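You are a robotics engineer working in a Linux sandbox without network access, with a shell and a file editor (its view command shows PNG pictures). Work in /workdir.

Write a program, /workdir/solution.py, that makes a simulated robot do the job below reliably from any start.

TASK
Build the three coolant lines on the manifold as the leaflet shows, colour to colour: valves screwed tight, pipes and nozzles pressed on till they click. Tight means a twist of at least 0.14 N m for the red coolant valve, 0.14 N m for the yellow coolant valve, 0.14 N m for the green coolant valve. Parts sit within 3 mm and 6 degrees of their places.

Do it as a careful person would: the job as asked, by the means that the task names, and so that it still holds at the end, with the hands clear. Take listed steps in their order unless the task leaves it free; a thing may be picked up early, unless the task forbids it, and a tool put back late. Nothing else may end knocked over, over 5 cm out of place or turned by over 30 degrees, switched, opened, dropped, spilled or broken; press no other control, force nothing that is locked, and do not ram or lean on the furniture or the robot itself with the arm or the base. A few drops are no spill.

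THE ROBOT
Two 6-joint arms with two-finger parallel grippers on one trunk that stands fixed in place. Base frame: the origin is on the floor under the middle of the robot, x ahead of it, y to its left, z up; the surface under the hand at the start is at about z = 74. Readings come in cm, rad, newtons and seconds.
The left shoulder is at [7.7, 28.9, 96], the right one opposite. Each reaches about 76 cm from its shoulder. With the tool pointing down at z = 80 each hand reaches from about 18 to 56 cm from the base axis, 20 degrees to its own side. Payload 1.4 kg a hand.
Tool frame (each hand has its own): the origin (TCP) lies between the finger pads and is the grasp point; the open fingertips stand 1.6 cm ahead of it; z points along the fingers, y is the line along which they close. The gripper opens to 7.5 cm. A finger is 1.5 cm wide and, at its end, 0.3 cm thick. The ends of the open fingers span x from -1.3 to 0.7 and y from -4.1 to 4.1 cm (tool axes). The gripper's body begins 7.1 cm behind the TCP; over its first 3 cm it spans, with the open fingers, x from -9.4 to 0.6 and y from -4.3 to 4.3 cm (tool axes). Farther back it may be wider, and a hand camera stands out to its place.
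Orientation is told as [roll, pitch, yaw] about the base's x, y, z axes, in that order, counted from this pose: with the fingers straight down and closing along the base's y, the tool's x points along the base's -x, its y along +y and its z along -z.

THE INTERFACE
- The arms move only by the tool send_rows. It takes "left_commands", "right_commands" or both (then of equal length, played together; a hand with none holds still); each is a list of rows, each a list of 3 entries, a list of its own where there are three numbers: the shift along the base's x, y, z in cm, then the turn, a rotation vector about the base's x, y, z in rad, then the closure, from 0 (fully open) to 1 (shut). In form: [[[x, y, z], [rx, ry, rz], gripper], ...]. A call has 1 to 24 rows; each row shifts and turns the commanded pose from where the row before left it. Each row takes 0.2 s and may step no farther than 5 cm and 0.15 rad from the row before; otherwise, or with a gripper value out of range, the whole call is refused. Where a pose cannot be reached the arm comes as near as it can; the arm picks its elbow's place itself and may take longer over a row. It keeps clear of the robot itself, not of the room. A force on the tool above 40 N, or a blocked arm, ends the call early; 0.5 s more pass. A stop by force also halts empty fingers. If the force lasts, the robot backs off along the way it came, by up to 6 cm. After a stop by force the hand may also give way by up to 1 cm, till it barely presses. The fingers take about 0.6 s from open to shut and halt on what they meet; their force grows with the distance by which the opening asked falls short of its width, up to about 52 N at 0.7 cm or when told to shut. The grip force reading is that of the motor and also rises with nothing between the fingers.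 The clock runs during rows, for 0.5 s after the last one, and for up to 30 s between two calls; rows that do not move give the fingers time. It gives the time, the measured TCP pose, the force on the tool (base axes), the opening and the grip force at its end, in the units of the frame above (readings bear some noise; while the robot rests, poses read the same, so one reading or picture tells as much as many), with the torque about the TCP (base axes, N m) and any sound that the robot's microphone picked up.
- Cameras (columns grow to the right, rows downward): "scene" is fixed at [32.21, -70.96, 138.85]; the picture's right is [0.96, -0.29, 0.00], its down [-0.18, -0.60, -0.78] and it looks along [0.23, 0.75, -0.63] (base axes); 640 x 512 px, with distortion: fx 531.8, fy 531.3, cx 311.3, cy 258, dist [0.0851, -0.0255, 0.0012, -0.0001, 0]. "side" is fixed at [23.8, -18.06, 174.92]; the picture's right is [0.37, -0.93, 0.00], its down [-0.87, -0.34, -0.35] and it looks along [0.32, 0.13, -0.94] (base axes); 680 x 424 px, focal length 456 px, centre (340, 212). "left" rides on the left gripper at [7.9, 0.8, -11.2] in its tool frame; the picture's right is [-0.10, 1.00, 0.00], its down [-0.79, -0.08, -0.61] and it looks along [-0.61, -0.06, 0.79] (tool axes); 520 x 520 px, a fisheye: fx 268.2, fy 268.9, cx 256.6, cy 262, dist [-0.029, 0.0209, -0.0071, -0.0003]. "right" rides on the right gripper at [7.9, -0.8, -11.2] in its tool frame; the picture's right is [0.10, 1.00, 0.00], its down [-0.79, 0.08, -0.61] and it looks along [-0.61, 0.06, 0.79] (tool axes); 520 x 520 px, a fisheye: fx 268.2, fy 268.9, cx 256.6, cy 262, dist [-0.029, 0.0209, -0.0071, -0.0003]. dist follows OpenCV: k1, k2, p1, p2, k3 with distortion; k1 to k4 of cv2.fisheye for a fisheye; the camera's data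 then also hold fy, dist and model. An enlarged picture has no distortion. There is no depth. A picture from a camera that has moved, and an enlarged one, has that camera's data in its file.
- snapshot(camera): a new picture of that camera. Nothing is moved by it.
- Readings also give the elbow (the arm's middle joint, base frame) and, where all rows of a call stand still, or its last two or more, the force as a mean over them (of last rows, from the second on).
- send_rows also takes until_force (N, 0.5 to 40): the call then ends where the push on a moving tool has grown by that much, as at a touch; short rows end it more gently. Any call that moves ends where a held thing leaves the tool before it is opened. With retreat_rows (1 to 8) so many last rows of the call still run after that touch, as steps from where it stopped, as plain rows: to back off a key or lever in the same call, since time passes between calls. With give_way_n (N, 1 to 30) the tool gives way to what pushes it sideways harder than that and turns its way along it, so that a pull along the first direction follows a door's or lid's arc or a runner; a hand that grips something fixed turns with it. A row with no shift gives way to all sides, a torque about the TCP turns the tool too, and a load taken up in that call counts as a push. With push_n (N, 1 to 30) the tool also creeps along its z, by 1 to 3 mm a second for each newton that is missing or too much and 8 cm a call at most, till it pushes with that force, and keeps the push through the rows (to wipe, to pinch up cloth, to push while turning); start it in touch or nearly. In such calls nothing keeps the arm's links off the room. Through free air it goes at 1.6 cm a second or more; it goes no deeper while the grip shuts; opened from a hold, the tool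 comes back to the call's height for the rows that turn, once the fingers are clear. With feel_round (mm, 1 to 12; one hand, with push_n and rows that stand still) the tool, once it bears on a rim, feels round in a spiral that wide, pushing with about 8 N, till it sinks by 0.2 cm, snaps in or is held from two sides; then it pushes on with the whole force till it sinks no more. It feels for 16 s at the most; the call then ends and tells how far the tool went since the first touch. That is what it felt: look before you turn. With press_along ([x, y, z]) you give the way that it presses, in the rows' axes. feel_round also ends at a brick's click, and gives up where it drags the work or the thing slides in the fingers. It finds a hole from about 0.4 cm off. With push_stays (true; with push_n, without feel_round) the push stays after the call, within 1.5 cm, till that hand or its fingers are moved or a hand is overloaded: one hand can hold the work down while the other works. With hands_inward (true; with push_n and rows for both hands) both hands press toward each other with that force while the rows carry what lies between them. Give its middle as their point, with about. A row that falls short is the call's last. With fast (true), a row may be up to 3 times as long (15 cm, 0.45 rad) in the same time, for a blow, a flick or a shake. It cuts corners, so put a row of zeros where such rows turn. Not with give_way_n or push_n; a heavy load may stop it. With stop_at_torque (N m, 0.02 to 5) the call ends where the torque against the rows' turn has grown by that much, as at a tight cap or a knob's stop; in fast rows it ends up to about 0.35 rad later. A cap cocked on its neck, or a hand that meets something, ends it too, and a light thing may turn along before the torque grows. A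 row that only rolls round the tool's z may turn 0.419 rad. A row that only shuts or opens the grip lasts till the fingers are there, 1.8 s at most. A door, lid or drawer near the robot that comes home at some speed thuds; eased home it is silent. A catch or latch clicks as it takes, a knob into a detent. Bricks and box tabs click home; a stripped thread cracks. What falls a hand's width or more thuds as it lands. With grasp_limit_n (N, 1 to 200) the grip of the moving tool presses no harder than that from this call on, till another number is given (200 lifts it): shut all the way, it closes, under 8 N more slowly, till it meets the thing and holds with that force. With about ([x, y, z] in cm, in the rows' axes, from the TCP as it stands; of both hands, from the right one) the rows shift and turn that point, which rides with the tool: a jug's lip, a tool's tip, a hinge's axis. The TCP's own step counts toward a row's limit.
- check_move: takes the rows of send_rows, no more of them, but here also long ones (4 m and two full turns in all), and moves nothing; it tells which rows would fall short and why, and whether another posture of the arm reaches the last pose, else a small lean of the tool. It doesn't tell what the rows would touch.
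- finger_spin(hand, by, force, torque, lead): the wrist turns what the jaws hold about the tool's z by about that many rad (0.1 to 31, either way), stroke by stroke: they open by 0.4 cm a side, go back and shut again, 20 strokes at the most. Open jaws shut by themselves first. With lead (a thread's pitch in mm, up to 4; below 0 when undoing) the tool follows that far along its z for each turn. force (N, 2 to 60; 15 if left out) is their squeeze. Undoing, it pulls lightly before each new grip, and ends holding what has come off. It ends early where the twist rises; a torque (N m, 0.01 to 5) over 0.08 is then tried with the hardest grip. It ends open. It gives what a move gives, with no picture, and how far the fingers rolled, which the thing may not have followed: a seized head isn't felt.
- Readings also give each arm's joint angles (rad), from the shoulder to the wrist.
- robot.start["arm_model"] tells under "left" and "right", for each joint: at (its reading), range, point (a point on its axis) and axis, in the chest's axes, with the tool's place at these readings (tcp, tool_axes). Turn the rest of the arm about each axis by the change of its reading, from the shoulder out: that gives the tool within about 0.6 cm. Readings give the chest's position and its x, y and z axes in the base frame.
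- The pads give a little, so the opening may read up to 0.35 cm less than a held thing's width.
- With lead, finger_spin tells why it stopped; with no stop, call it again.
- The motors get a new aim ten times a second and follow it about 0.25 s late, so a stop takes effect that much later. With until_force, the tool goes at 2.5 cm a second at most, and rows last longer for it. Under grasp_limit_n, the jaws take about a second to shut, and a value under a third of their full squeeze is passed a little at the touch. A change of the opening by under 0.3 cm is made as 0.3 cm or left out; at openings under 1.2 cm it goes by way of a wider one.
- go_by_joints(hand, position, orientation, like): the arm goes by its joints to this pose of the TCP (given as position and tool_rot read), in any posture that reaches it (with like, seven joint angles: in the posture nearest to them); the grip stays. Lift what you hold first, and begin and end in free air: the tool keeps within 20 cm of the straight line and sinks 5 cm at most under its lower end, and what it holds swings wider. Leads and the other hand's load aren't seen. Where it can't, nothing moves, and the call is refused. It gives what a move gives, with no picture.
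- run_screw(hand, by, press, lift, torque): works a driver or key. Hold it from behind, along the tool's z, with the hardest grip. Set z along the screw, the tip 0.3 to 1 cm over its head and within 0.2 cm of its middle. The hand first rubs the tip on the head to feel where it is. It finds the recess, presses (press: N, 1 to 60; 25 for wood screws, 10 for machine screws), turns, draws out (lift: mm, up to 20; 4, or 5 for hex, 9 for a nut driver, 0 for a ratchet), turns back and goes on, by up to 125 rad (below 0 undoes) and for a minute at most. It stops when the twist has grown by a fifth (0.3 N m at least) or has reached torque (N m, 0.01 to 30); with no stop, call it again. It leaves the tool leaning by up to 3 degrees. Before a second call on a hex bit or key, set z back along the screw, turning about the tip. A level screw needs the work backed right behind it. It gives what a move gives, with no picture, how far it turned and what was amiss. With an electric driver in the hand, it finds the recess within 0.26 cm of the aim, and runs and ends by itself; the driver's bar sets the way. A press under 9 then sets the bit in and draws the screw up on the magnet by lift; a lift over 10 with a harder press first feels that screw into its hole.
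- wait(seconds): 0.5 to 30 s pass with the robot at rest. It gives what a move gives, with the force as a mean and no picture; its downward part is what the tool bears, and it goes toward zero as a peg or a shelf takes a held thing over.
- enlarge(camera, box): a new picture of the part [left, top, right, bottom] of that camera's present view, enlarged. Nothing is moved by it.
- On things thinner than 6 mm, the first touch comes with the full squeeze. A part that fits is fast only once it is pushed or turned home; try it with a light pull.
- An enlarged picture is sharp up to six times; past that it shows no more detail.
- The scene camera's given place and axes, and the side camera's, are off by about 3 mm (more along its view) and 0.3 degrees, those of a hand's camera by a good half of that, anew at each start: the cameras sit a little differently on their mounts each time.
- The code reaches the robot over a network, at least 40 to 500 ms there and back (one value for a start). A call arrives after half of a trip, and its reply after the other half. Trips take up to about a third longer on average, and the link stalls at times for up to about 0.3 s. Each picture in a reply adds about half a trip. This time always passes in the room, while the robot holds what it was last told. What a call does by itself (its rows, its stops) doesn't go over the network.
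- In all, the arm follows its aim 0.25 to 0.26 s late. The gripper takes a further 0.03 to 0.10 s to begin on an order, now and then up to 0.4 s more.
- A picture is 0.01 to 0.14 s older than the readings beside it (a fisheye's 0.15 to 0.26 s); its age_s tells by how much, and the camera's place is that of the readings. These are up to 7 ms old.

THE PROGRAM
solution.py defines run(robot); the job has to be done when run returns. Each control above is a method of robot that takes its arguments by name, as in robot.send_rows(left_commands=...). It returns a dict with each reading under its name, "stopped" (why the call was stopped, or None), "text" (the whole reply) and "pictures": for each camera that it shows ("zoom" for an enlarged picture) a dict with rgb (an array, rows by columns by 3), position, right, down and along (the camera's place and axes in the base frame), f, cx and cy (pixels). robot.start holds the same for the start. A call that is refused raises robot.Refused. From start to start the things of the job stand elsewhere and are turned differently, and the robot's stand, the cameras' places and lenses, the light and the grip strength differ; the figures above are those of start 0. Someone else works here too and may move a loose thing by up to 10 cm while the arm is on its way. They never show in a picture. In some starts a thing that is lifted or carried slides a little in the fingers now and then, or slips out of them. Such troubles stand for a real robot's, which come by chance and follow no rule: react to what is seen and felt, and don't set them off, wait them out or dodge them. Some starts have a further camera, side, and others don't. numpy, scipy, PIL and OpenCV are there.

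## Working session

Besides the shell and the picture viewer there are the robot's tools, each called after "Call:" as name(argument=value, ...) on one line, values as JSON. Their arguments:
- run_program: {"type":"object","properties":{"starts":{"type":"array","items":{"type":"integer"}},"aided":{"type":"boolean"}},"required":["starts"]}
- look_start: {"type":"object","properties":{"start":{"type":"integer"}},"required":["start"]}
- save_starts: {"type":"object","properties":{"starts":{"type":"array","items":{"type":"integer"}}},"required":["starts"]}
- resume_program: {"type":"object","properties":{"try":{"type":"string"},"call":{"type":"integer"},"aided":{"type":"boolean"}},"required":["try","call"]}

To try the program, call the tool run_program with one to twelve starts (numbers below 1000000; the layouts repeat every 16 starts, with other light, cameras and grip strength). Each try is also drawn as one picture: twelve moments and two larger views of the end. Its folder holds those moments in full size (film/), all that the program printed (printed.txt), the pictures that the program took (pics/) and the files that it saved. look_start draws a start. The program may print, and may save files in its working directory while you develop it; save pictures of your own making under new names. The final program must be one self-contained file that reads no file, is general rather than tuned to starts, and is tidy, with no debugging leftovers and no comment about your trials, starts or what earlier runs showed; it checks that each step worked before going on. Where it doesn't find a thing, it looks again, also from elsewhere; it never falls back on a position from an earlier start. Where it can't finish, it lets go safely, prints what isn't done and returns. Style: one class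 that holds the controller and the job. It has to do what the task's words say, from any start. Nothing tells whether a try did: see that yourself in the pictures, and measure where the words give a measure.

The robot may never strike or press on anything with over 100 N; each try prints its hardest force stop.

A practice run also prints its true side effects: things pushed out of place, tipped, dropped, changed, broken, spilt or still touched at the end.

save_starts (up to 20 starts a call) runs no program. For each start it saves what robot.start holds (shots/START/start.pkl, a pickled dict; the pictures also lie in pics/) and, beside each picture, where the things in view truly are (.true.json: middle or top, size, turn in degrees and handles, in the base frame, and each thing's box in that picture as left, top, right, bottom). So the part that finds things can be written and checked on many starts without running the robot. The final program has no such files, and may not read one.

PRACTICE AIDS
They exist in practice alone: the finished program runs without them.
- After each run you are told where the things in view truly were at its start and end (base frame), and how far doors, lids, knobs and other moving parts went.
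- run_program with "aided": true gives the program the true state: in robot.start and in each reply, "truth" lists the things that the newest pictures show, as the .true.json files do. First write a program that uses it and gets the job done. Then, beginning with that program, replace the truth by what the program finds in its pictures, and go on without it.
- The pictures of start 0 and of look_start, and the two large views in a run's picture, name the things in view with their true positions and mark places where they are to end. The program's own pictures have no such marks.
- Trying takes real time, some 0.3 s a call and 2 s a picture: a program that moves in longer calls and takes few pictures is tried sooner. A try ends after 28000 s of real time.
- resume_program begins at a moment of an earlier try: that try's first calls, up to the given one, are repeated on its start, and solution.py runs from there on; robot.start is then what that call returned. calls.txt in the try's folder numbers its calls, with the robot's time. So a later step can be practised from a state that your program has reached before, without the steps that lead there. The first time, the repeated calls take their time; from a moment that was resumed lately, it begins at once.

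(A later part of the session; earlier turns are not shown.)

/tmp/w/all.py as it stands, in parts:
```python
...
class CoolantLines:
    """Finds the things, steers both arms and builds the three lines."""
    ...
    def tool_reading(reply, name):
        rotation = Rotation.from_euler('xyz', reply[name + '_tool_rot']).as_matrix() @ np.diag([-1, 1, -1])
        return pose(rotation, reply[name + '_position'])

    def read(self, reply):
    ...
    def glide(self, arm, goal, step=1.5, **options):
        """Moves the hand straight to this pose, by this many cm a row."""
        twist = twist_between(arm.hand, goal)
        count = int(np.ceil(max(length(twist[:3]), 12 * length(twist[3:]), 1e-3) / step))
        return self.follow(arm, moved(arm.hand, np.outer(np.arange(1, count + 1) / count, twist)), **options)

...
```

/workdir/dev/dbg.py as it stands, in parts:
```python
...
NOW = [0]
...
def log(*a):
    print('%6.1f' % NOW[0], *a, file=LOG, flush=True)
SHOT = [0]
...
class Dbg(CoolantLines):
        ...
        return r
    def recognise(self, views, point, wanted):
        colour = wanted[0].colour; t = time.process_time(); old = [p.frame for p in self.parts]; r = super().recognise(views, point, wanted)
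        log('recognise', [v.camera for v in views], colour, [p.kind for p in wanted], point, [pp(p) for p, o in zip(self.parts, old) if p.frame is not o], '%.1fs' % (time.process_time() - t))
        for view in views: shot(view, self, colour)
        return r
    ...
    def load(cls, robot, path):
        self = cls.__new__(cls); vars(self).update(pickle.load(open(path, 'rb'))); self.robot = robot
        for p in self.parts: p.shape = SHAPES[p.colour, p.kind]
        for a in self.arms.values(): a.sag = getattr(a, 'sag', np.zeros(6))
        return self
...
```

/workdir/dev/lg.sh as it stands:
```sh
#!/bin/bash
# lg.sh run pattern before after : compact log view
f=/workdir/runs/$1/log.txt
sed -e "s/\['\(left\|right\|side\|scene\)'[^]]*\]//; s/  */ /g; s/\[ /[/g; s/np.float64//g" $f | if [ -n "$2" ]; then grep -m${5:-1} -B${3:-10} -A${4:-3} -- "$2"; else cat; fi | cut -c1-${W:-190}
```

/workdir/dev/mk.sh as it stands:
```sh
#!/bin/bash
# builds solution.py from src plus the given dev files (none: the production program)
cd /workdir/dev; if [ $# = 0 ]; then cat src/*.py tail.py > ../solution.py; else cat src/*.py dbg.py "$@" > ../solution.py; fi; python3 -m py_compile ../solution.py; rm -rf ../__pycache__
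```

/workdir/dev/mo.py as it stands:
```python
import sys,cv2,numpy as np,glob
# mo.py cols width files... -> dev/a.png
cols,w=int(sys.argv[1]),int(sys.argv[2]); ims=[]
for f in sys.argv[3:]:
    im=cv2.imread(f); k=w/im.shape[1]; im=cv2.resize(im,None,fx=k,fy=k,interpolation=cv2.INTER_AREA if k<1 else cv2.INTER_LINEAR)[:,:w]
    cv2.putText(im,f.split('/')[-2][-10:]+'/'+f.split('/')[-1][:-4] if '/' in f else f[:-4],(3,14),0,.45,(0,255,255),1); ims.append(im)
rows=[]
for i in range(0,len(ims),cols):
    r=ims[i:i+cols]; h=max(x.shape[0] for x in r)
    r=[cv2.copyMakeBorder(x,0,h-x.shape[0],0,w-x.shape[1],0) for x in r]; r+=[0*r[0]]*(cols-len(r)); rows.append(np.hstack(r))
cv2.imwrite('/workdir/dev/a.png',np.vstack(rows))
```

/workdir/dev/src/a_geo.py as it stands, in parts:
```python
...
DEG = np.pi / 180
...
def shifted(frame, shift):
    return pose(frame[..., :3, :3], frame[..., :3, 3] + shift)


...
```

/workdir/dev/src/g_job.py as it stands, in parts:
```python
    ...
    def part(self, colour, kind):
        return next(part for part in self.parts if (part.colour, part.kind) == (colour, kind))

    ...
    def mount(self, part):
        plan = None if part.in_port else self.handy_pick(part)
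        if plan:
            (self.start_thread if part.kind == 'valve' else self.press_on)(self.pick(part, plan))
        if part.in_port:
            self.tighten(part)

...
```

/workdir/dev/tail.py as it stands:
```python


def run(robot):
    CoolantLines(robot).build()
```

```bash
cd /workdir/dev; grep -c "out of reach" ../runs/025_start2/log.txt ../runs/028_start*/log.txt; grep -h "out of reach" ../runs/025_start2/log.txt ../runs/028_start{14,13,9,4,3}/log.txt | cut -c1-230 | sed 's/hand out of reach, approached as far as the arm can//' | head -30; grep "SAVED\|STEP" ../runs/028_start1/log.txt | cut -c1-90 | sed -n 14,22p
cat > x23.py <<'EOF'
class V(Dbg):
    on = False
    def send(self, arm, aims, *a, **k):
        r = super().send(arm, aims, *a, **k)
        if self.on: log('s', len(aims), 'aim', np.rint(arm.aim / DEG), 'lead', (arm.aim - arm.motors) / DEG, 'F', arm.load[:3], np.rint(np.array(r[arm.name + '_joint angles']) / DEG))
        self.reply = r
        return r
    def insert(self, *a):
        super().insert(*a); self.on = True
    def tighten(self, valve):
        arm = self.arms['right']
        def hyst():
            q = arm.aim.copy(); out = []
            for s in (1, -1):
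                for d in (-s * 2, 0): CoolantLines.send(self, arm, np.array([q + d * DEG] * 2))
                out.append(arm.aim - arm.motors)
            log('centre', np.mean(out, 0) / DEG, 'half', (out[0] - out[1]) / 2 / DEG)
        self.glide(arm, shifted(arm.hand, 5 * Z)); hyst()
        r = self.reply = self.robot.wait(seconds=0.5); log(NOW[0])
        r2 = self.robot.go_by_joints(hand='right', position=r['right_position'], orientation=r['right_tool_rot'], like=r['right_joint angles'])
        log(r2['text'][:900]); arm.command = self.tool_reading(r, 'right'); self.read(r2); log('after', (arm.aim - arm.motors) / DEG); hyst()
@guarded
def run(robot):
    job = V.load(robot, '/workdir/runs/028_start1/state_10.pkl'); job.mount(job.part('red', 'valve'))
EOF
./mk.sh x23.py
```

```text
../runs/025_start2/log.txt:0
../runs/028_start1/log.txt:61
../runs/028_start13/log.txt:12
../runs/028_start14/log.txt:0
../runs/028_start2/log.txt:0
../runs/028_start3/log.txt:0
../runs/028_start4/log.txt:0
../runs/028_start7/log.txt:0
../runs/028_start9/log.txt:0
1262.2   call 807 send_rows   ['right : row 2 (row 2: joint 4 at its end (1 is at the shoulder); short by 0.9 cm and 0.035 rad)']
1269.1   call 810 send_rows   ['right : row 21 (row 21: joint 4 at its end (1 is at the shoulder); short by 4.6 cm and 0.14 rad)']
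1276.2   call 816 send_rows   ["right : row 8 (row 8: the arm can't take that pose from this posture; short by 0.7 cm and 0.017 rad)"]
1284.8   call 823 send_rows   ['right : row 2 (row 2: joint 3, 4 at its end (1 is at the shoulder); short by 1.2 cm and 0.105 rad)']
1287.4   call 825 send_rows   ['right : row 1 (row 1: joint 3, 4 at its end (1 is at the shoulder); short by 0.6 cm and 0.052 rad)']
1289.5   call 827 send_rows   ['right : row 1 (row 1: joint 3, 4 at its end (1 is at the shoulder); short by 2.1 cm and 0.122 rad)']
1293.2   call 830 send_rows   ["right : row 1 (row 1: the arm can't take that pose from this posture; short by 1.5 cm and 0.087 rad)"]
1296.5   call 831 send_rows STOP stopped in row 11 (right hand): the arm was blocked (hand on something outside); the commanded pose is now the measured one ["right : row 10 (row 
1297.9   call 832 send_rows   ['right : row 2 (row 2: joint 3 at its end (1 is at the shoulder); short by 2.3 cm and 0.035 rad)']
1298.8   call 833 send_rows   ['right : row 1 (row 1: joint 3 at its end (1 is at the shoulder); short by 3.5 cm and 0.122 rad)']
1299.9   call 834 send_rows   ["right : row 1 (row 1: the arm can't take that pose from this posture; short by 0.7 cm and 0.052 rad)"]
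1300.8   call 835 send_rows   ["right : row 1 (row 1: the arm can't take that pose from this posture; short by 2.6 cm and 0.07 rad)"]
 292.9 STEP 9 handy_pick yellow nozzle [ 5.85 37.87  1.08] head -43 slope -11 sc 0.86 cpu 
 325.1 SAVED 10 at call 242
 325.1 STEP 10 handy_pick yellow valve [-21.7  -23.36   1.41] head 20 slope -4 sc 0.79 cpu
 364.6 SAVED 11 at call 276
 364.6 STEP 11 mount red valve [-15.07   0.03   1.29] head 105 slope -0 sc 0.58 cpu 146
 996.0 SAVED 12 at call 585
 996.0 STEP 12 mount green valve [-13.64  16.7    1.15] head -102 slope -0 sc 0.87 cpu 172
1032.7 SAVED 13 at call 621
1032.7 STEP 13 mount yellow valve [-18.04 -32.92   1.54] head -60 slope -0 sc 0.81 cpu 178
```

```bash
cd /workdir/dev; sed -i 's/state_10.pkl/state_11.pkl/' x23.py; ./mk.sh x23.py
```

```text
(no output)
```

Call:
resume_program(try="028_start1", call=276)

```text
start 1: the program ran to its end; ended at 430 s after 67 calls; force stops 0; side effects: none; picture: runs/029_start1/film.png
truly, at the start (base frame, cm): red coolant valve middle [68.0, 19.4, 75.2], turned -136.0 degrees; short jointed pipe middle [31.3, -21.7, 75.2], turned 72.0 degrees; red needle nozzle middle [48.1, 26.3, 74.9], turned 126.0 degrees; yellow coolant valve middle [60.4, -13.8, 75.2], turned 179.0 degrees; long jointed pipe middle [52.5, -27.4, 81.1], turned -90.0 degrees; yellow wide nozzle middle [55.9, 30.4, 75.1], turned 10.0 degrees; green coolant valve middle [36.7, 9.3, 75.2], turned -12.0 degrees; medium jointed pipe middle [52.5, -34.0, 80.1], turned -90.0 degrees; green shower nozzle middle [58.4, -0.1, 75.4], turned -80.0 degrees
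truly, at the end (base frame, cm): red coolant valve middle [50.2, 0.3, 80.3], turned 138.0 degrees; short jointed pipe middle [31.3, -21.7, 75.2], turned 72.0 degrees; red needle nozzle middle [46.5, 22.5, 74.9], turned 126.0 degrees; yellow coolant valve middle [32.5, -40.0, 75.1], turned 22.0 degrees; long jointed pipe middle [52.5, -27.4, 81.1], turned -90.0 degrees; yellow wide nozzle middle [34.7, 22.3, 75.1], turned 15.0 degrees; green coolant valve middle [36.7, 9.3, 75.2], turned -12.0 degrees; medium jointed pipe middle [52.5, -34.0, 80.1], turned -90.0 degrees; green shower nozzle middle [26.4, 4.4, 75.4], turned -41.0 degrees; leaflet middle [80.0, -10.1, 87.3], turned -91.0 degrees
```

```bash
cd /workdir/dev; W=230 ./lg.sh 029_start1 inserted 0 60
```

```text
 409.8 inserted [-0.05 0.01 0.35] [-0.7 -1.8 1.3 0.12 -0.01 0.04]
 415.1 s 23 aim [48. 67. 52. 59. 54. 87.] lead [0.17 2.53 -0.56 1.67 -2.05 0.68] F [-1.8 -3.2 2.6] [48. 65. 0. 52. 57. 146. 86.]
 416.0 s 1 aim [48. 68. 51. 60. 57. 87.] lead [0.14 2.08 0.29 1.02 0.5 0.11] F [1.6 1.8 3.5] [48. 66. 0. 51. 58. 146. 87.]
 417.0 s 1 aim [48. 68. 51. 60. 57. 87.] lead [0.16 0.88 0.34 0.21 0.54 0.04] F [-0.32 -1.28 0.75] [48. 67. 0. 51. 59. 146. 87.]
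 418.6 s 5 aim [48. 62. 45. 68. 57. 87.] lead [0.11 -1.21 -0.62 0.56 0.37 0.1 ] F [-1.3 -2.3 -0.8] [48. 64. 0. 45. 68. 147. 87.]
 420.0 s 4 aim [48. 64. 33. 79. 57. 87.] lead [0.1 1.47 -3.23 2.47 0.39 -0.1 ] F [-0.6 -1.5 -0.5] [48. 63. 0. 36. 77. 146. 87.]
 424.1 centre [-0.01 0.39 -1.44 0.93 0.04 0.34] half [0.26 0.74 0.02 -0.05 0.48 0.14]
 425.2 425.2
 426.0 time_s: 426.0
left_position: [29.34, 43.04, 98.09]
left_tool_rot: [-0.005, -0.106, 0.513]
left_contact_force: [0.9, 0.1, 0.4]
left_ft_torque: [-0.01, -0.02, -0.01]
left_grip_width: 3.85
left_grasp_force: 0.0
left_joint angles: [-0.513, 0.051, 0.0, 1.758, 1.227, 1.566, 0.0]
left_elbow: [8.89, 31.59, 122.4]
right_position: [49.05, 0.64, 89.24]
right_tool_rot: [-0.021, -1.0, -0.679]
right_contact_force: [0.7, 1.2, 0.6]
right_ft_torque: [0.01, 0.01, 0.04]
right_grip_width: 4.75
right_grasp_force: 0.1
right_joint angles: [0.84, 1.129, 0.0, 0.602, 1.37, 2.571, 1.51]
right_elbow: [23.3, -10.7, 107.3]
chest position: [-0.02, -0.02, 96.01]
chest axes: [[1.0, 0.0, 0.0], [0.0, 1.0, 0.0], [0.0, 0.0, 1.0]]
 426.0 after [-0.11 0.04 -0.2 0.01 -0.01 -0.02]
 430.2 centre [-0.05 0.01 -0.63 0.25 -0.03 0.08] half [0.34 0.83 -0.44 0.65 0.34 0.35]
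```

```bash
cd /workdir/dev; cat >> dbg.py <<'EOF'
EOF
sed -i "s|    cv2.imwrite('v%03d_%s_%s.jpg' % (SHOT\[0\], view.camera, tag), im, \[1, 88\])|    cv2.imwrite('v%04d_%03d_%s_%s.jpg' % (NOW[0], SHOT[0], view.camera, tag), im, [1, 88])|" dbg.py
cat > vat.py <<'EOF'
# vat.py run time : names of the overlay pictures of the log lines at that time (old numbering)
import sys,re,glob
run,t=sys.argv[1],sys.argv[2]; n=0
new=sorted(glob.glob(f'/workdir/runs/{run}/v{int(float(t)):04d}_[0-9]*.jpg'))
if new: print(*new); sys.exit()
for l in open(f'/workdir/runs/{run}/log.txt'):
    w=l.split()
    if len(w)>1 and w[1] in('measure','recognise'):
        k=len(re.findall(r"'(?:left|right|side|scene)'",l[:l.index(']')]))
        if w[0]==t: print(*[glob.glob(f'/workdir/runs/{run}/v{i:03d}_*.jpg')[0] for i in range(n+1,n+k+1)],end=' ')
        n+=k
EOF
W=200 ./lg.sh 028_start13 "INSERT red" 0 40 | grep -v "SAVED\|settle\|grip open" | cut -c1-170 | head -34; python3 mo.py 3 520 $(python3 vat.py 028_start14 773.6)
```

```text
 432.0 INSERT red valve [-48. 58. 69. 38. -58. -74.]
 438.2 measure left True fix 444.0 0.85 hand [-0.18 -0.33 -0.19 0.13 0.33 -0.26] [('red', 'valve', (273.0), (0.58))]
 441.6 measure left True fix 472.0 0.88 hand [0.11 0.23 0. 0.08 0.11 0.18] [('red', 'valve', (234.0), (0.54))]
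 446.6 inserted [-0.08 -0.12 0.42] [-2.19 3.6 0.7 -0.04 -0.06 -0.02]
 470.3 measure right True fix 134.0 0.54 hand [-0.12 -0.01 -0.09 -0.74 0.22 -0.08] [('red', 'valve', (70.0), (0.31))]
 470.3 valve red up 0.38 lever 99 off 119 share 0.31
 470.3 TROUBLE red valve RuntimeError('it does not stand in its port')
 478.8 STEP 12 mount green valve [-23.95 24.31 1.38] head -60 slope -0 sc 0.74 cpu 180
 478.8 recognise red ['valve'] [5.12 14.13 1.5 ] [] 1.8s
 478.8 PICK green valve [-23.95 24.31 1.38] head -60 slope -0 sc 0.74 left cost 1.6 open 5.0 w 3.2 foot [2.68 -0.42 2. ] slant 60 lean 30 q [-42. 51. 100. 58. -9. 15.]
 490.9 measure left True fix 39.0 0.87 hand [0.03 0. 0.04 -0.1 -0.25 -0.16] [('green', 'valve', (120.0), (0.6))]
 490.9 check_place [0.47 -0.99 0.07] green valve [-23.48 23.32 1.45] head -59 slope -1 sc 0.77
 490.9 replan left cost 1.2 open 5.0 w 3.2 foot [2.68 -0.44 2. ] slant 60 lean 31 q [-42. 53. 96. 61. -8. 13.]
 493.9 measure left True fix 20.0 0.8 hand [0.23 -0.1 -0.16 -0.08 -0.2 0.29] [('green', 'valve', (179.0), (0.77))]
 493.9 check_place [0.12 -0.03 0.01] green valve [-23.36 23.29 1.46] head -58 slope 2 sc 0.71
 493.9 replan left cost 0.9 open 5.0 w 3.2 foot [2.68 -0.44 2. ] slant 60 lean 28 q [-42. 51. 99. 58. -8. 14.]
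 504.4 measure left False fix 36.0 1.0 hand [0.05 0. -0.02 0.11 0.13 -0.09] [('green', 'valve', (310.0), (0.75))]
 504.4 picked 3.19
 504.4 INSERT green valve [-56. 72. 44. 27. -53. -50.]
 509.9 measure left True fix 458.0 0.87 hand [-0.07 0.04 0.01 -0.05 -0.05 0.03] [('green', 'valve', (229.0), (0.5))]
 512.4 measure left True fix 322.0 0.83 hand [0.02 0.02 -0.04 0.08 0.03 -0.23] [('green', 'valve', (254.0), (0.56))]
 517.4 inserted [0.05 -0.02 0.48] [1.59 -4.5 4.1 0.31 0.54 0. ]
 539.1 measure right True fix 268.0 0.88 hand [0.03 -0.19 -0.19 0.36 -0.14 -0.27] [('green', 'valve', (171.0), (0.7))]
 539.1 valve green up 0.46 lever 19 off -1 share 0.70
 564.8 measure right True fix 151.0 0.79 hand [-0. -0.08 -0.06 0.11 -0.08 -0.19] [('green', 'valve', (121.0), (0.74))]
 564.8 valve green up 0.38 lever -106 off 4 share 0.74
 590.4 measure right True fix 156.0 0.8 hand [-0.04 -0.04 -0.08 -0.11 0.02 -0.04] [('green', 'valve', (133.0), (0.77))]
 590.4 valve green up 0.31 lever 72 off 2 share 0.77
 615.8 measure right True fix 151.0 0.82 hand [-0.06 0.15 -0.02 0.14 0.02 0.08] [('green', 'valve', (131.0), (0.81))]
 615.8 valve green up 0.26 lever -113 off -0 share 0.81
 644.3 measure right True fix 152.0 0.81 hand [-0. 0.04 -0.06 0.15 -0.01 -0.08] [('green', 'valve', (133.0), (0.76))]
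 644.3 valve green up 0.20 lever 68 off -0 share 0.76
```

View /workdir/dev/a.png

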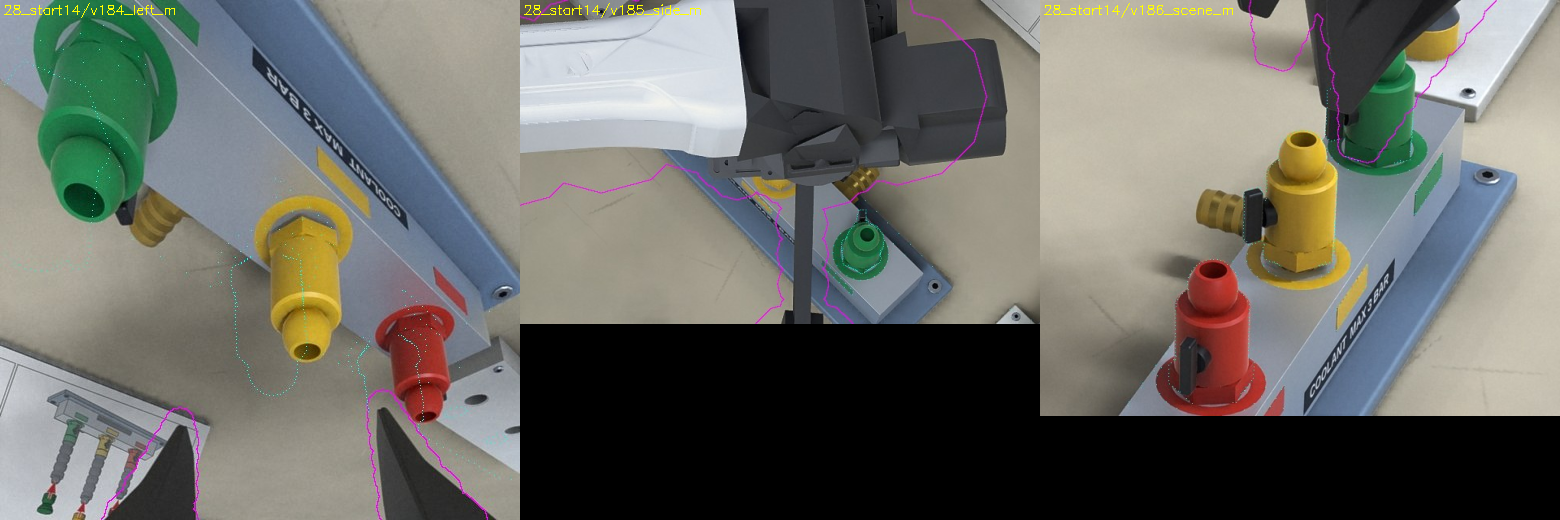

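```bash
cd /workdir/dev; W=190 ./lg.sh 028_start14 "TROUBLE yellow pipe" 6 3 1 | grep -v "SAVED"; W=190 ./lg.sh 028_start14 "TROUBLE red pipe" 4 2 1 | grep -v SAVED; t=$(grep -m1 "TROUBLE yellow pipe" ../runs/028_start14/log.txt | awk '{print $1}'); python3 mo.py 3 520 $(python3 vat.py 028_start14 $t)
```

```text
1365.5 PICK yellow pipe [2.5 -19.9 7.12] head -108 slope 90 sc 0.75 left cost 0.6 open 4.1 w 2.3 foot [4.28 0. 2.48] slant 62 lean 62 q [-52. 70. 55. 1. -33. -24.]
1381.0 measure left True fix 96.0 0.91 hand [-0.06 -0.01 -0.16 0.05 0.02 -0.02] [('yellow', 'pipe', (414.0), (0.79))]
1381.0 check_place [-0.01 0.04 0.06] yellow pipe [2.5 -19.86 7.18] head -167 slope 90 sc 0.69
1381.0 replan left cost 0.7 open 4.1 w 2.3 foot [4.28 -0. 2.48] slant 62 lean 62 q [-51. 67. 61. -4. -28. -20.]
1383.7 measure left True fix 85.0 0.89 hand [0.02 0.07 0.05 -0.01 0.01 0.05] [('yellow', 'pipe', (327.0), (0.76))]
1383.7 recognise yellow ['pipe'] [2.5 -19.86 7.18] [] 1.7s
1383.7 TROUBLE yellow pipe RuntimeError('it is no longer where it was seen')
1396.1 STEP 18 mount red pipe [-16.33 -29.05 1.28] head 127 slope -1 sc 0.78 cpu 235
1396.1 upright ['yellow pipe [2.51 -19.89 7.08] head -158 slope 90 sc 0.73']
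1299.6 PICK red pipe [-17.39 -36.52 1.35] head 134 slope -1 sc 0.82 right cost 2.7 open 4.1 w 2.3 foot [6.05 0. 3.92] slant 62 lean 29 q [20. 20. 164. -17. 23. -113.]
1314.6 measure right False fix 4.0 0.16 hand [-0. -0.01 0. -0.01 0.01 0. ] [('red', 'pipe', (0.0), (0.0))]
1314.6 recognise red ['pipe'] [-17.39 -36.52 1.35] ['red pipe [-16.33 -29.05 1.28] head 127 slope -1 sc 0.78'] 3.2s
1314.6 check_place [1.06 7.48 -0.07] red pipe [-16.33 -29.05 1.28] head 127 slope -1 sc 0.78
1314.6 TROUBLE red pipe RuntimeError('it has been moved')
1325.5 STEP 16 mount green pipe [2.52 -26.51 6.11] head -159 slope 90 sc 0.77 cpu 217
```

View /workdir/dev/a.png

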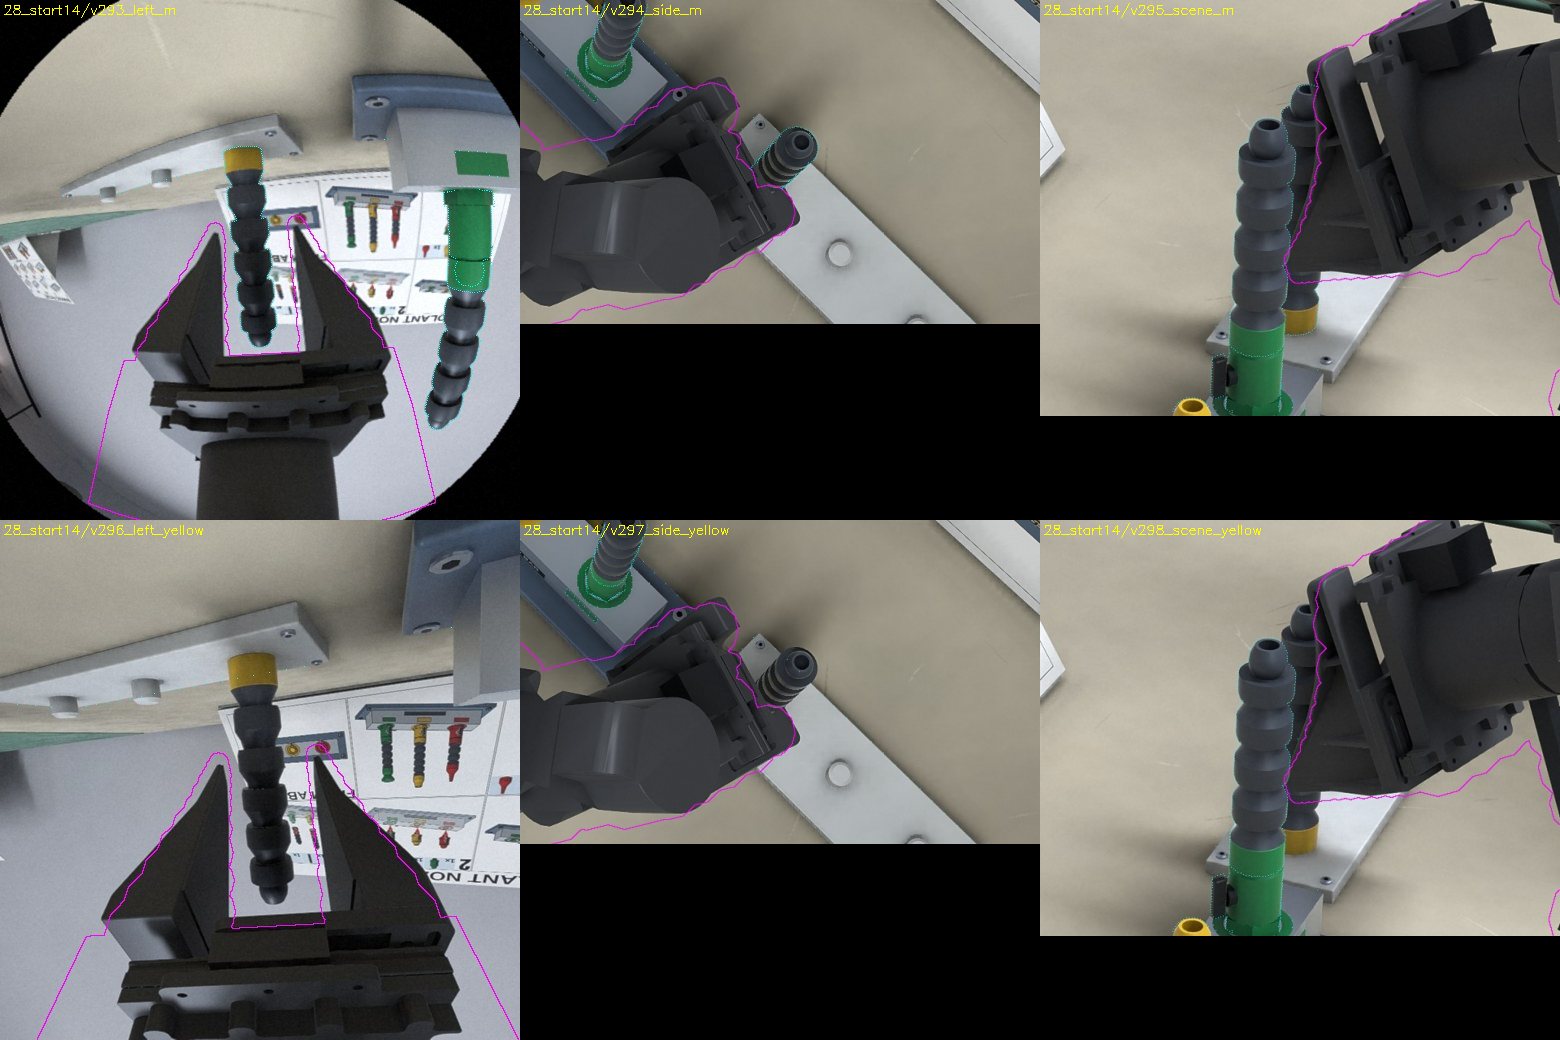

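```bash
cd /workdir/dev; W=160 ./lg.sh 028_start9 "INSERT red nozzle" 4 22 1 | grep -v "SAVED\|measure" | sed 's/ sag.*//'; echo; grep -h "INSERT\|inserted\|push\|snap\|heard" ../runs/028_start{4,9}/log.txt | grep -v "valve" | sed 's/  */ /g' | cut -c1-110 | grep -A3 "INSERT" | head -60
```

```text
1854.1 settle True 1 [-0.13 0.06 0.02 -0.17 0.18 0.31]
1860.9 grip open 2.27 foot [0.85 -0.07 0.68] slant 80.0 skew 0.4 foot at [-26. 16.51 5.38] tilt [41.12 -37.86]
1860.9 picked 2.27
1860.9 INSERT red nozzle [36. 30. 129. -59. 7. 2.]
1868.5 grip open 2.27 foot [0.87 -0.07 0.56] slant 81.6 skew 0.5 foot at [-0.37 8.01 19.21] tilt [1.16 0.46]
1873.6 settle True 2 [-0.04 0.01 0.1 -0.22 -0.12 0.26]
1873.6 grip open 2.27 foot [0.91 -0.08 0.49] slant 81.5 skew 0.6 foot at [0.03 7.45 17.04] tilt [0.01 -0.29]
1887.6 settle True 5 [0.23 -0.01 0.48 0.63 -0.74 -0.59]
1887.6 grip open 2.27 foot [0.81 -0.05 0.61] slant 83.4 skew -0.1 foot at [-0.15 7.59 16.75] tilt [2.75 1.18]
1901.3 settle True 2 [-0.11 0.05 -0.01 -0.17 -0.23 0.08]
1901.3 grip open 2.27 foot [0.9 -0.06 0.46] slant 83.7 skew -0.1 foot at [-0. 7.37 17.11] tilt [0.46 -0.11]
1913.4 settle True 3 [0.03 0.13 0.16 0.12 -0.04 -0.21]
1913.4 grip open 2.27 foot [0.93 -0.07 0.4 ] slant 84.5 skew -0.0 foot at [-0.07 7.33 16.94] tilt [0.72 0.69]
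1926.9 settle True 2 [-0.14 0.08 -0.16 -0.26 0.25 0.26]
1926.9 grip open 2.25 foot [0.93 -0.07 0.29] slant 88.0 skew -0.2 foot at [0.06 7.38 17.31] tilt [2.79 1.42]
1939.1 settle True 2 [-0.09 -0.12 -0.19 0.17 0.51 -0.35]
1939.1 grip open 2.25 foot [0.93 -0.07 0.27] slant 88.7 skew -0.2 foot at [0.09 7.61 17.35] tilt [0.07 0.58]
1946.8 TROUBLE red nozzle RuntimeError('it does not go into its place')
1961.2 PUT red nozzle [-14.99 -29.97 1.08] head -15 slope -14 sc 0.78

1352.0 INSERT red pipe [-38. 33. 118. -43. 5. -1.]
1369.1 inserted [-0. -0.06 0.58] [-5.4 5.6 7.7 0.29 0.33 -0.01]
1372.5 call 851 send_rows ['heard: snap']
1372.5 push 18 True [-0.02 -0.12 -0.05]
1406.9 INSERT green pipe [ 14. 20. 134. -34. 6. 6.]
1425.2 inserted [0.11 0.05 0.73] [-7.6 -2.21 7.2 -0.07 0.41 0.02]
1428.1 call 898 send_rows ['heard: snap']
1428.1 push 18 True [ 0.11 0.04 -0.06]
1457.2 INSERT yellow pipe [ 21. 23. 129. -32. 1. 4.]
1477.2 inserted [0.02 0.08 0.11] [-0.6 -0. 0.5 -0.05 0.01 0.02]
1480.2 call 943 send_rows ['heard: snap']
1480.2 push 18 True [ 0.09 -0.02 -0.05]
1513.2 INSERT red nozzle [ 32. 28. 133. -59. 9. 4.]
1582.2 inserted [0.01 0.2 0.77] [-6.7 -3.91 4.6 -0.08 0.05 0.04]
1585.6 call 1039 send_rows ['heard: snap']
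1585.6 push 18 True [-0.04 0.1 -0.09]
1613.6 INSERT green nozzle [ 12. 16. 146. -59. -2. 3.]
 878.0 inserted [0.05 0.09 0.43] [-0.9 3.4 1.9 -0.02 -0.07 -0.01]
1225.5 inserted [-0.08 0.12 0.34] [-4.8 -2.8 5.5 0.01 -0. 0. ]
1476.7 inserted [-0.04 -0.03 0.38] [-3.7 -0.6 4.8 -0.27 0.19 -0.05]
1697.6 INSERT red pipe [ 36. 30. 125. -46. 5. 2.]
1717.6 inserted [0.06 0.03 0.1 ] [-1.1 -0.4 1.6 -0.05 0.1 -0.02]
1721.1 call 977 send_rows ['heard: snap']
1721.1 push 18 True [ 0.05 -0. 0. ]
1752.1 INSERT green pipe [ 17. 19. 134. -33. -5. -2.]
1773.8 inserted [-0.09 -0.03 0.12] [ 0.1 0.1 -0.5 0.02 -0.03 0.01]
1776.9 call 1023 send_rows ['heard: snap']
1776.9 push 18 True [-0.07 0.07 -0.06]
1810.2 INSERT yellow pipe [ 28. 24. 127. -32. 2. 1.]
1827.2 inserted [0.02 0.06 0.11] [-2.3 -1.7 4.1 -0.1 0.2 0.02]
1830.7 call 1068 send_rows ['heard: snap']
1830.7 push 18 True [-0. 0.04 -0.04]
1860.9 INSERT red nozzle [ 36. 30. 129. -59. 7. 2.]
1989.0 INSERT green nozzle [-48. 43. 98. -43. -8. 1.]
2145.8 INSERT yellow nozzle [-40. 31. 112. -42. 2. 1.]
2270.9 INSERT red nozzle [ 32. 29. 129. -57. -6. -1.]
2312.7 inserted [0.01 0.13 0.77] [-5.9 -4.6 3.7 -0.02 0.02 -0. ]
2316.3 call 1461 send_rows ['heard: snap']
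2316.3 push 18 True [-0.02 0.05 -0.05]
2351.3 INSERT green nozzle [ 24. 15. 144. -58. 15. -0.]
2407.9 INSERT yellow nozzle [-40. 31. 112. -43. 0. 1.]
```

```bash
cd /workdir/dev; for s in 4 9 2; do W=170 ./lg.sh 028_start$s "TROUBLE.*shifted" 7 0 1 | grep -v SAVED | sed 's/ sag.*//'; echo; done; f() { t=$(grep -m1 "TROUBLE.*shifted" ../runs/028_start$1/log.txt | awk '{print $1}'); python3 vat.py 028_start$1 $t | tr ' ' '\n' | grep . | tail -4 | head -3; }; python3 mo.py 3 470 $(f 4) $(f 9) $(f 2)
```

```text
1613.6 picked 2.54
1613.6 INSERT green nozzle [12. 16. 146. -59. -2. 3.]
1620.7 measure right True fix 116.0 0.8 hand [-0.06 0.05 0.01 -0.21 -0.31 0.02] [('green', 'nozzle', (189.0), (0.56)), ('green', 'pipe', (280.0), (0.69))]
1620.7 grip open 2.22 foot [0.77 0.04 0.82] slant 87.0 skew -2.5 foot at [-0.46 -7.12 20.5 ] tilt [8.06 -1.96]
1624.2 settle True 1 [-0.18 -0.1 -0.1 0.3 -0.06 -0.24]
1624.2 measure right True fix 115.0 0.8 hand [-0.06 0.04 -0.04 -0.14 -0.18 -0.02] [('green', 'nozzle', (156.0), (0.48)), ('green', 'pipe', (326.0), (0.73))]
1624.2 measure right True fix 109.0 0.81 hand [0. 0.03 -0.01 -0.04 -0.06 -0.01] [('green', 'nozzle', (86.0), (0.22)), ('green', 'pipe', (324.0), (0.68))]
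1624.2 TROUBLE green nozzle RuntimeError('it has shifted in the fingers')

2344.4 settle True 5 [0.04 0.05 0.11 -0.15 -0.18 -0.37]
2351.3 measure right True fix 50.0 1.0 hand [-0.02 0.07 0. 0.1 0.06 0.14] [('green', 'nozzle', (162.0), (0.67))]
2351.3 grip open 2.29 foot [0.91 -0. 0.52] slant 78.9 skew -3.4 foot at [-22.33 12.91 5.24] tilt [30.36 48.36]
2351.3 picked 2.29
2351.3 INSERT green nozzle [24. 15. 144. -58. 15. -0.]
2361.0 measure right True fix 55.0 0.85 hand [-0.05 0.04 -0.02 -0.07 0.2 0. ] [('green', 'nozzle', (138.0), (0.44)), ('green', 'pipe', (276.0), (0.73))]
2361.0 measure right True fix 55.0 0.83 hand [-0. -0.03 -0.02 0.01 0.25 -0.03] [('green', 'nozzle', (97.0), (0.27)), ('green', 'pipe', (283.0), (0.74))]
2361.0 TROUBLE green nozzle RuntimeError('it has shifted in the fingers')

 174.2 measure left True fix 225.0 0.74 hand [-0.01 0. -0.06 0.2 0.15 -0.05] [('yellow', 'valve', (198.0), (0.67))]
 174.2 recognise yellow ['valve'] [3.07 13.86 1.86] ['yellow valve [2.93 13.32 1.61] head -99 slope 17 sc 0.61'] 7.2s
 174.2 check_place [-0.14 -0.54 -0.25] yellow valve [2.93 13.32 1.61] head -99 slope 17 sc 0.61
 174.2 replan left cost 2.7 open 4.1 w 2.3 foot [2.95 0. 0.53] slant 100 lean 27 q [-22. 71. 42. 62. 28. 77.]
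 192.8 settle True 5 [-0.06 -0.03 -0.05 -0.08 0.26 0.28]
 199.3 measure left True fix 303.0 0.7 hand [0.07 -0.03 0.11 0.1 -0.08 -0.01] [('yellow', 'valve', (164.0), (0.47))]
 199.3 measure left True fix 306.0 0.7 hand [0.04 -0.03 0.06 -0.02 -0. -0. ] [('yellow', 'valve', (62.0), (0.17))]
 199.3 TROUBLE yellow valve RuntimeError('it has shifted in the fingers')
```

View /workdir/dev/a.png

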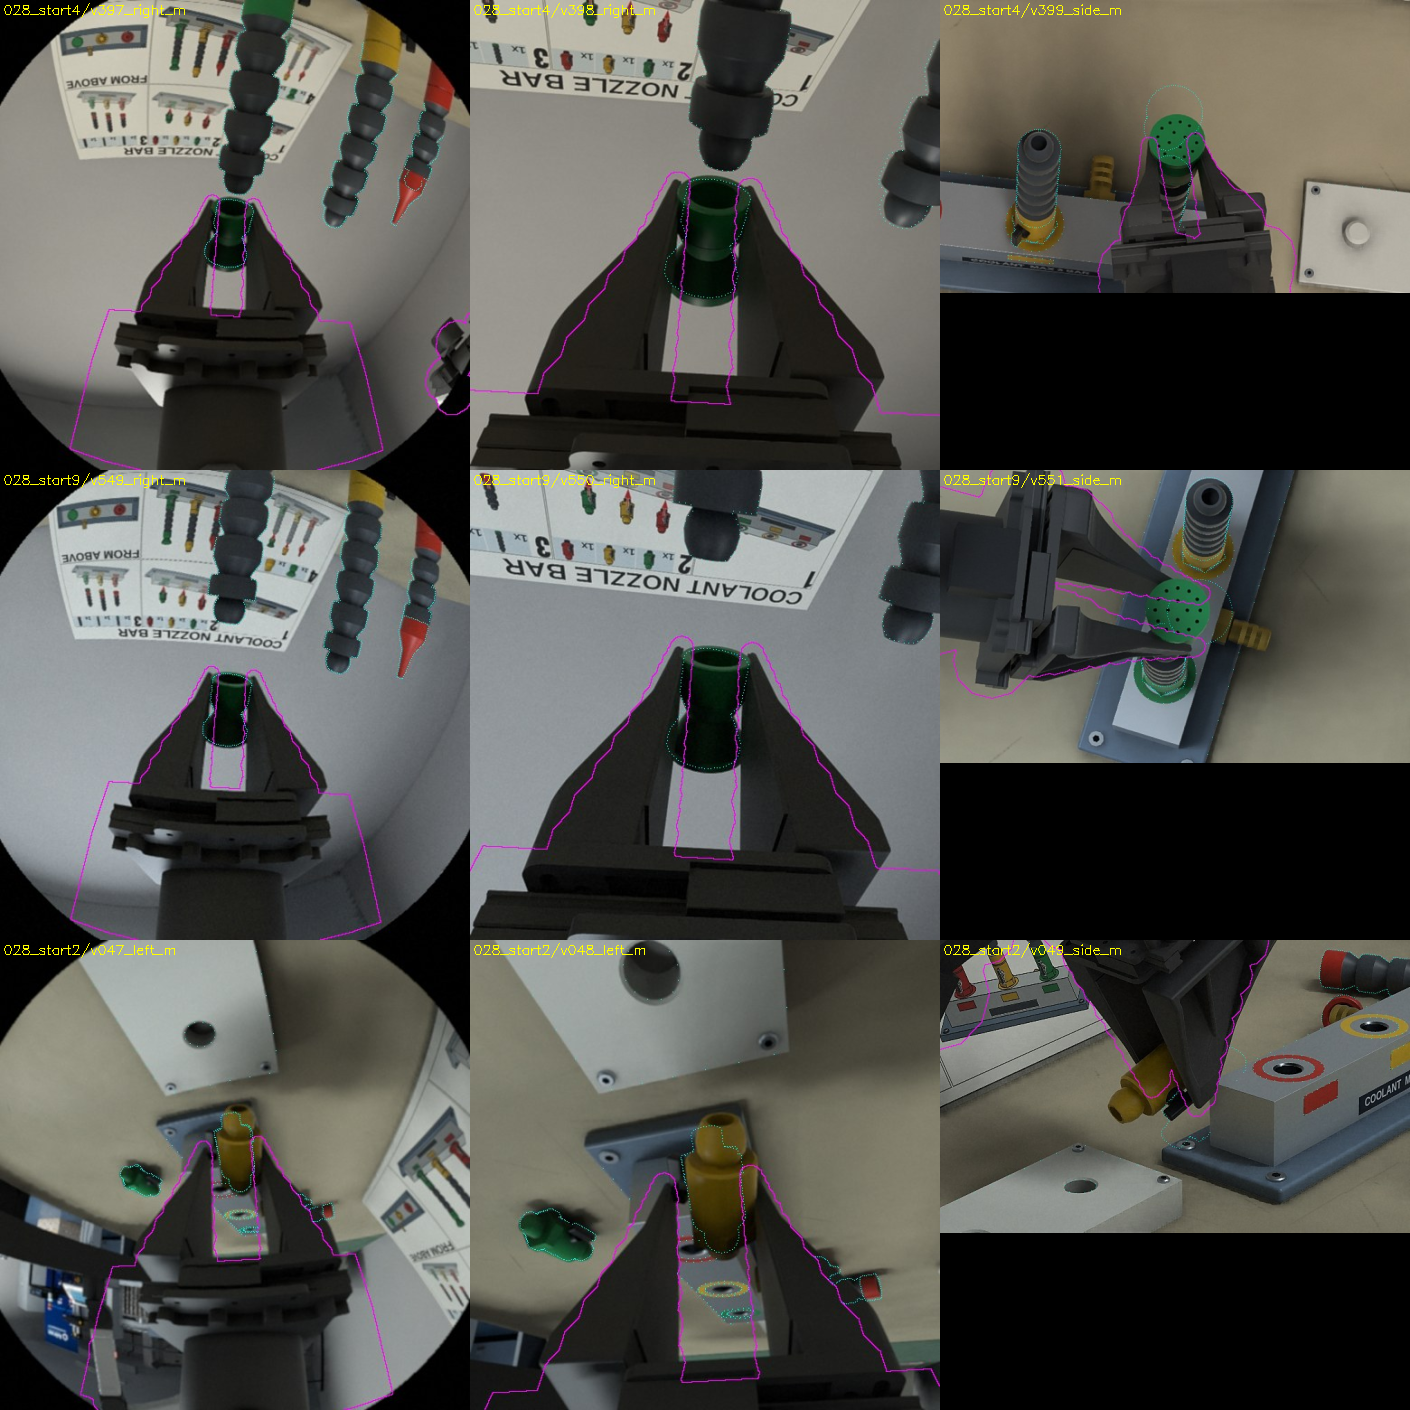

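```bash
cd /workdir/dev; W=190 ./lg.sh 028_start2 | grep "yellow valve\|'yellow', 'valve'" | head -12;  python3 mo.py 3 470 $(python3 vat.py 028_start2 174.2)
```

```text
 8.3 recognise yellow ['valve', 'nozzle'] [3.7 12.67 1.5 ] ['yellow valve [3.02 13.81 1.73] head 79 slope -18 sc 0.81'] 6.4s
 144.4 STEP 3 handy_pick yellow valve [3.02 13.81 1.73] head 79 slope -18 sc 0.81 cpu 69
 144.4 PICK yellow valve [3.02 13.81 1.73] head 79 slope -18 sc 0.81 left cost 2.2 open 4.8 w 3.0 foot [-3. 0.36 0.3 ] slant -90 lean 18 q [-24. 73. 39. 66. 20. 78.]
 162.4 measure left True fix 233.0 0.71 hand [-0.15 0.32 -0.15 0.15 0.59 0.01] [('yellow', 'valve', (176.0), (0.62))]
 162.4 recognise yellow ['valve'] [3.02 13.81 1.73] ['yellow valve [3.07 13.86 1.86] head 78 slope -20 sc 0.67'] 5.9s
 162.4 check_place [0.05 0.05 0.13] yellow valve [3.07 13.86 1.86] head 78 slope -20 sc 0.67
 174.2 measure left True fix 225.0 0.74 hand [-0.01 0. -0.06 0.2 0.15 -0.05] [('yellow', 'valve', (198.0), (0.67))]
 174.2 recognise yellow ['valve'] [3.07 13.86 1.86] ['yellow valve [2.93 13.32 1.61] head -99 slope 17 sc 0.61'] 7.2s
 174.2 check_place [-0.14 -0.54 -0.25] yellow valve [2.93 13.32 1.61] head -99 slope 17 sc 0.61
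 199.3 measure left True fix 303.0 0.7 hand [0.07 -0.03 0.11 0.1 -0.08 -0.01] [('yellow', 'valve', (164.0), (0.47))]
 199.3 measure left True fix 306.0 0.7 hand [0.04 -0.03 0.06 -0.02 -0. -0. ] [('yellow', 'valve', (62.0), (0.17))]
 199.3 TROUBLE yellow valve RuntimeError('it has shifted in the fingers')
```

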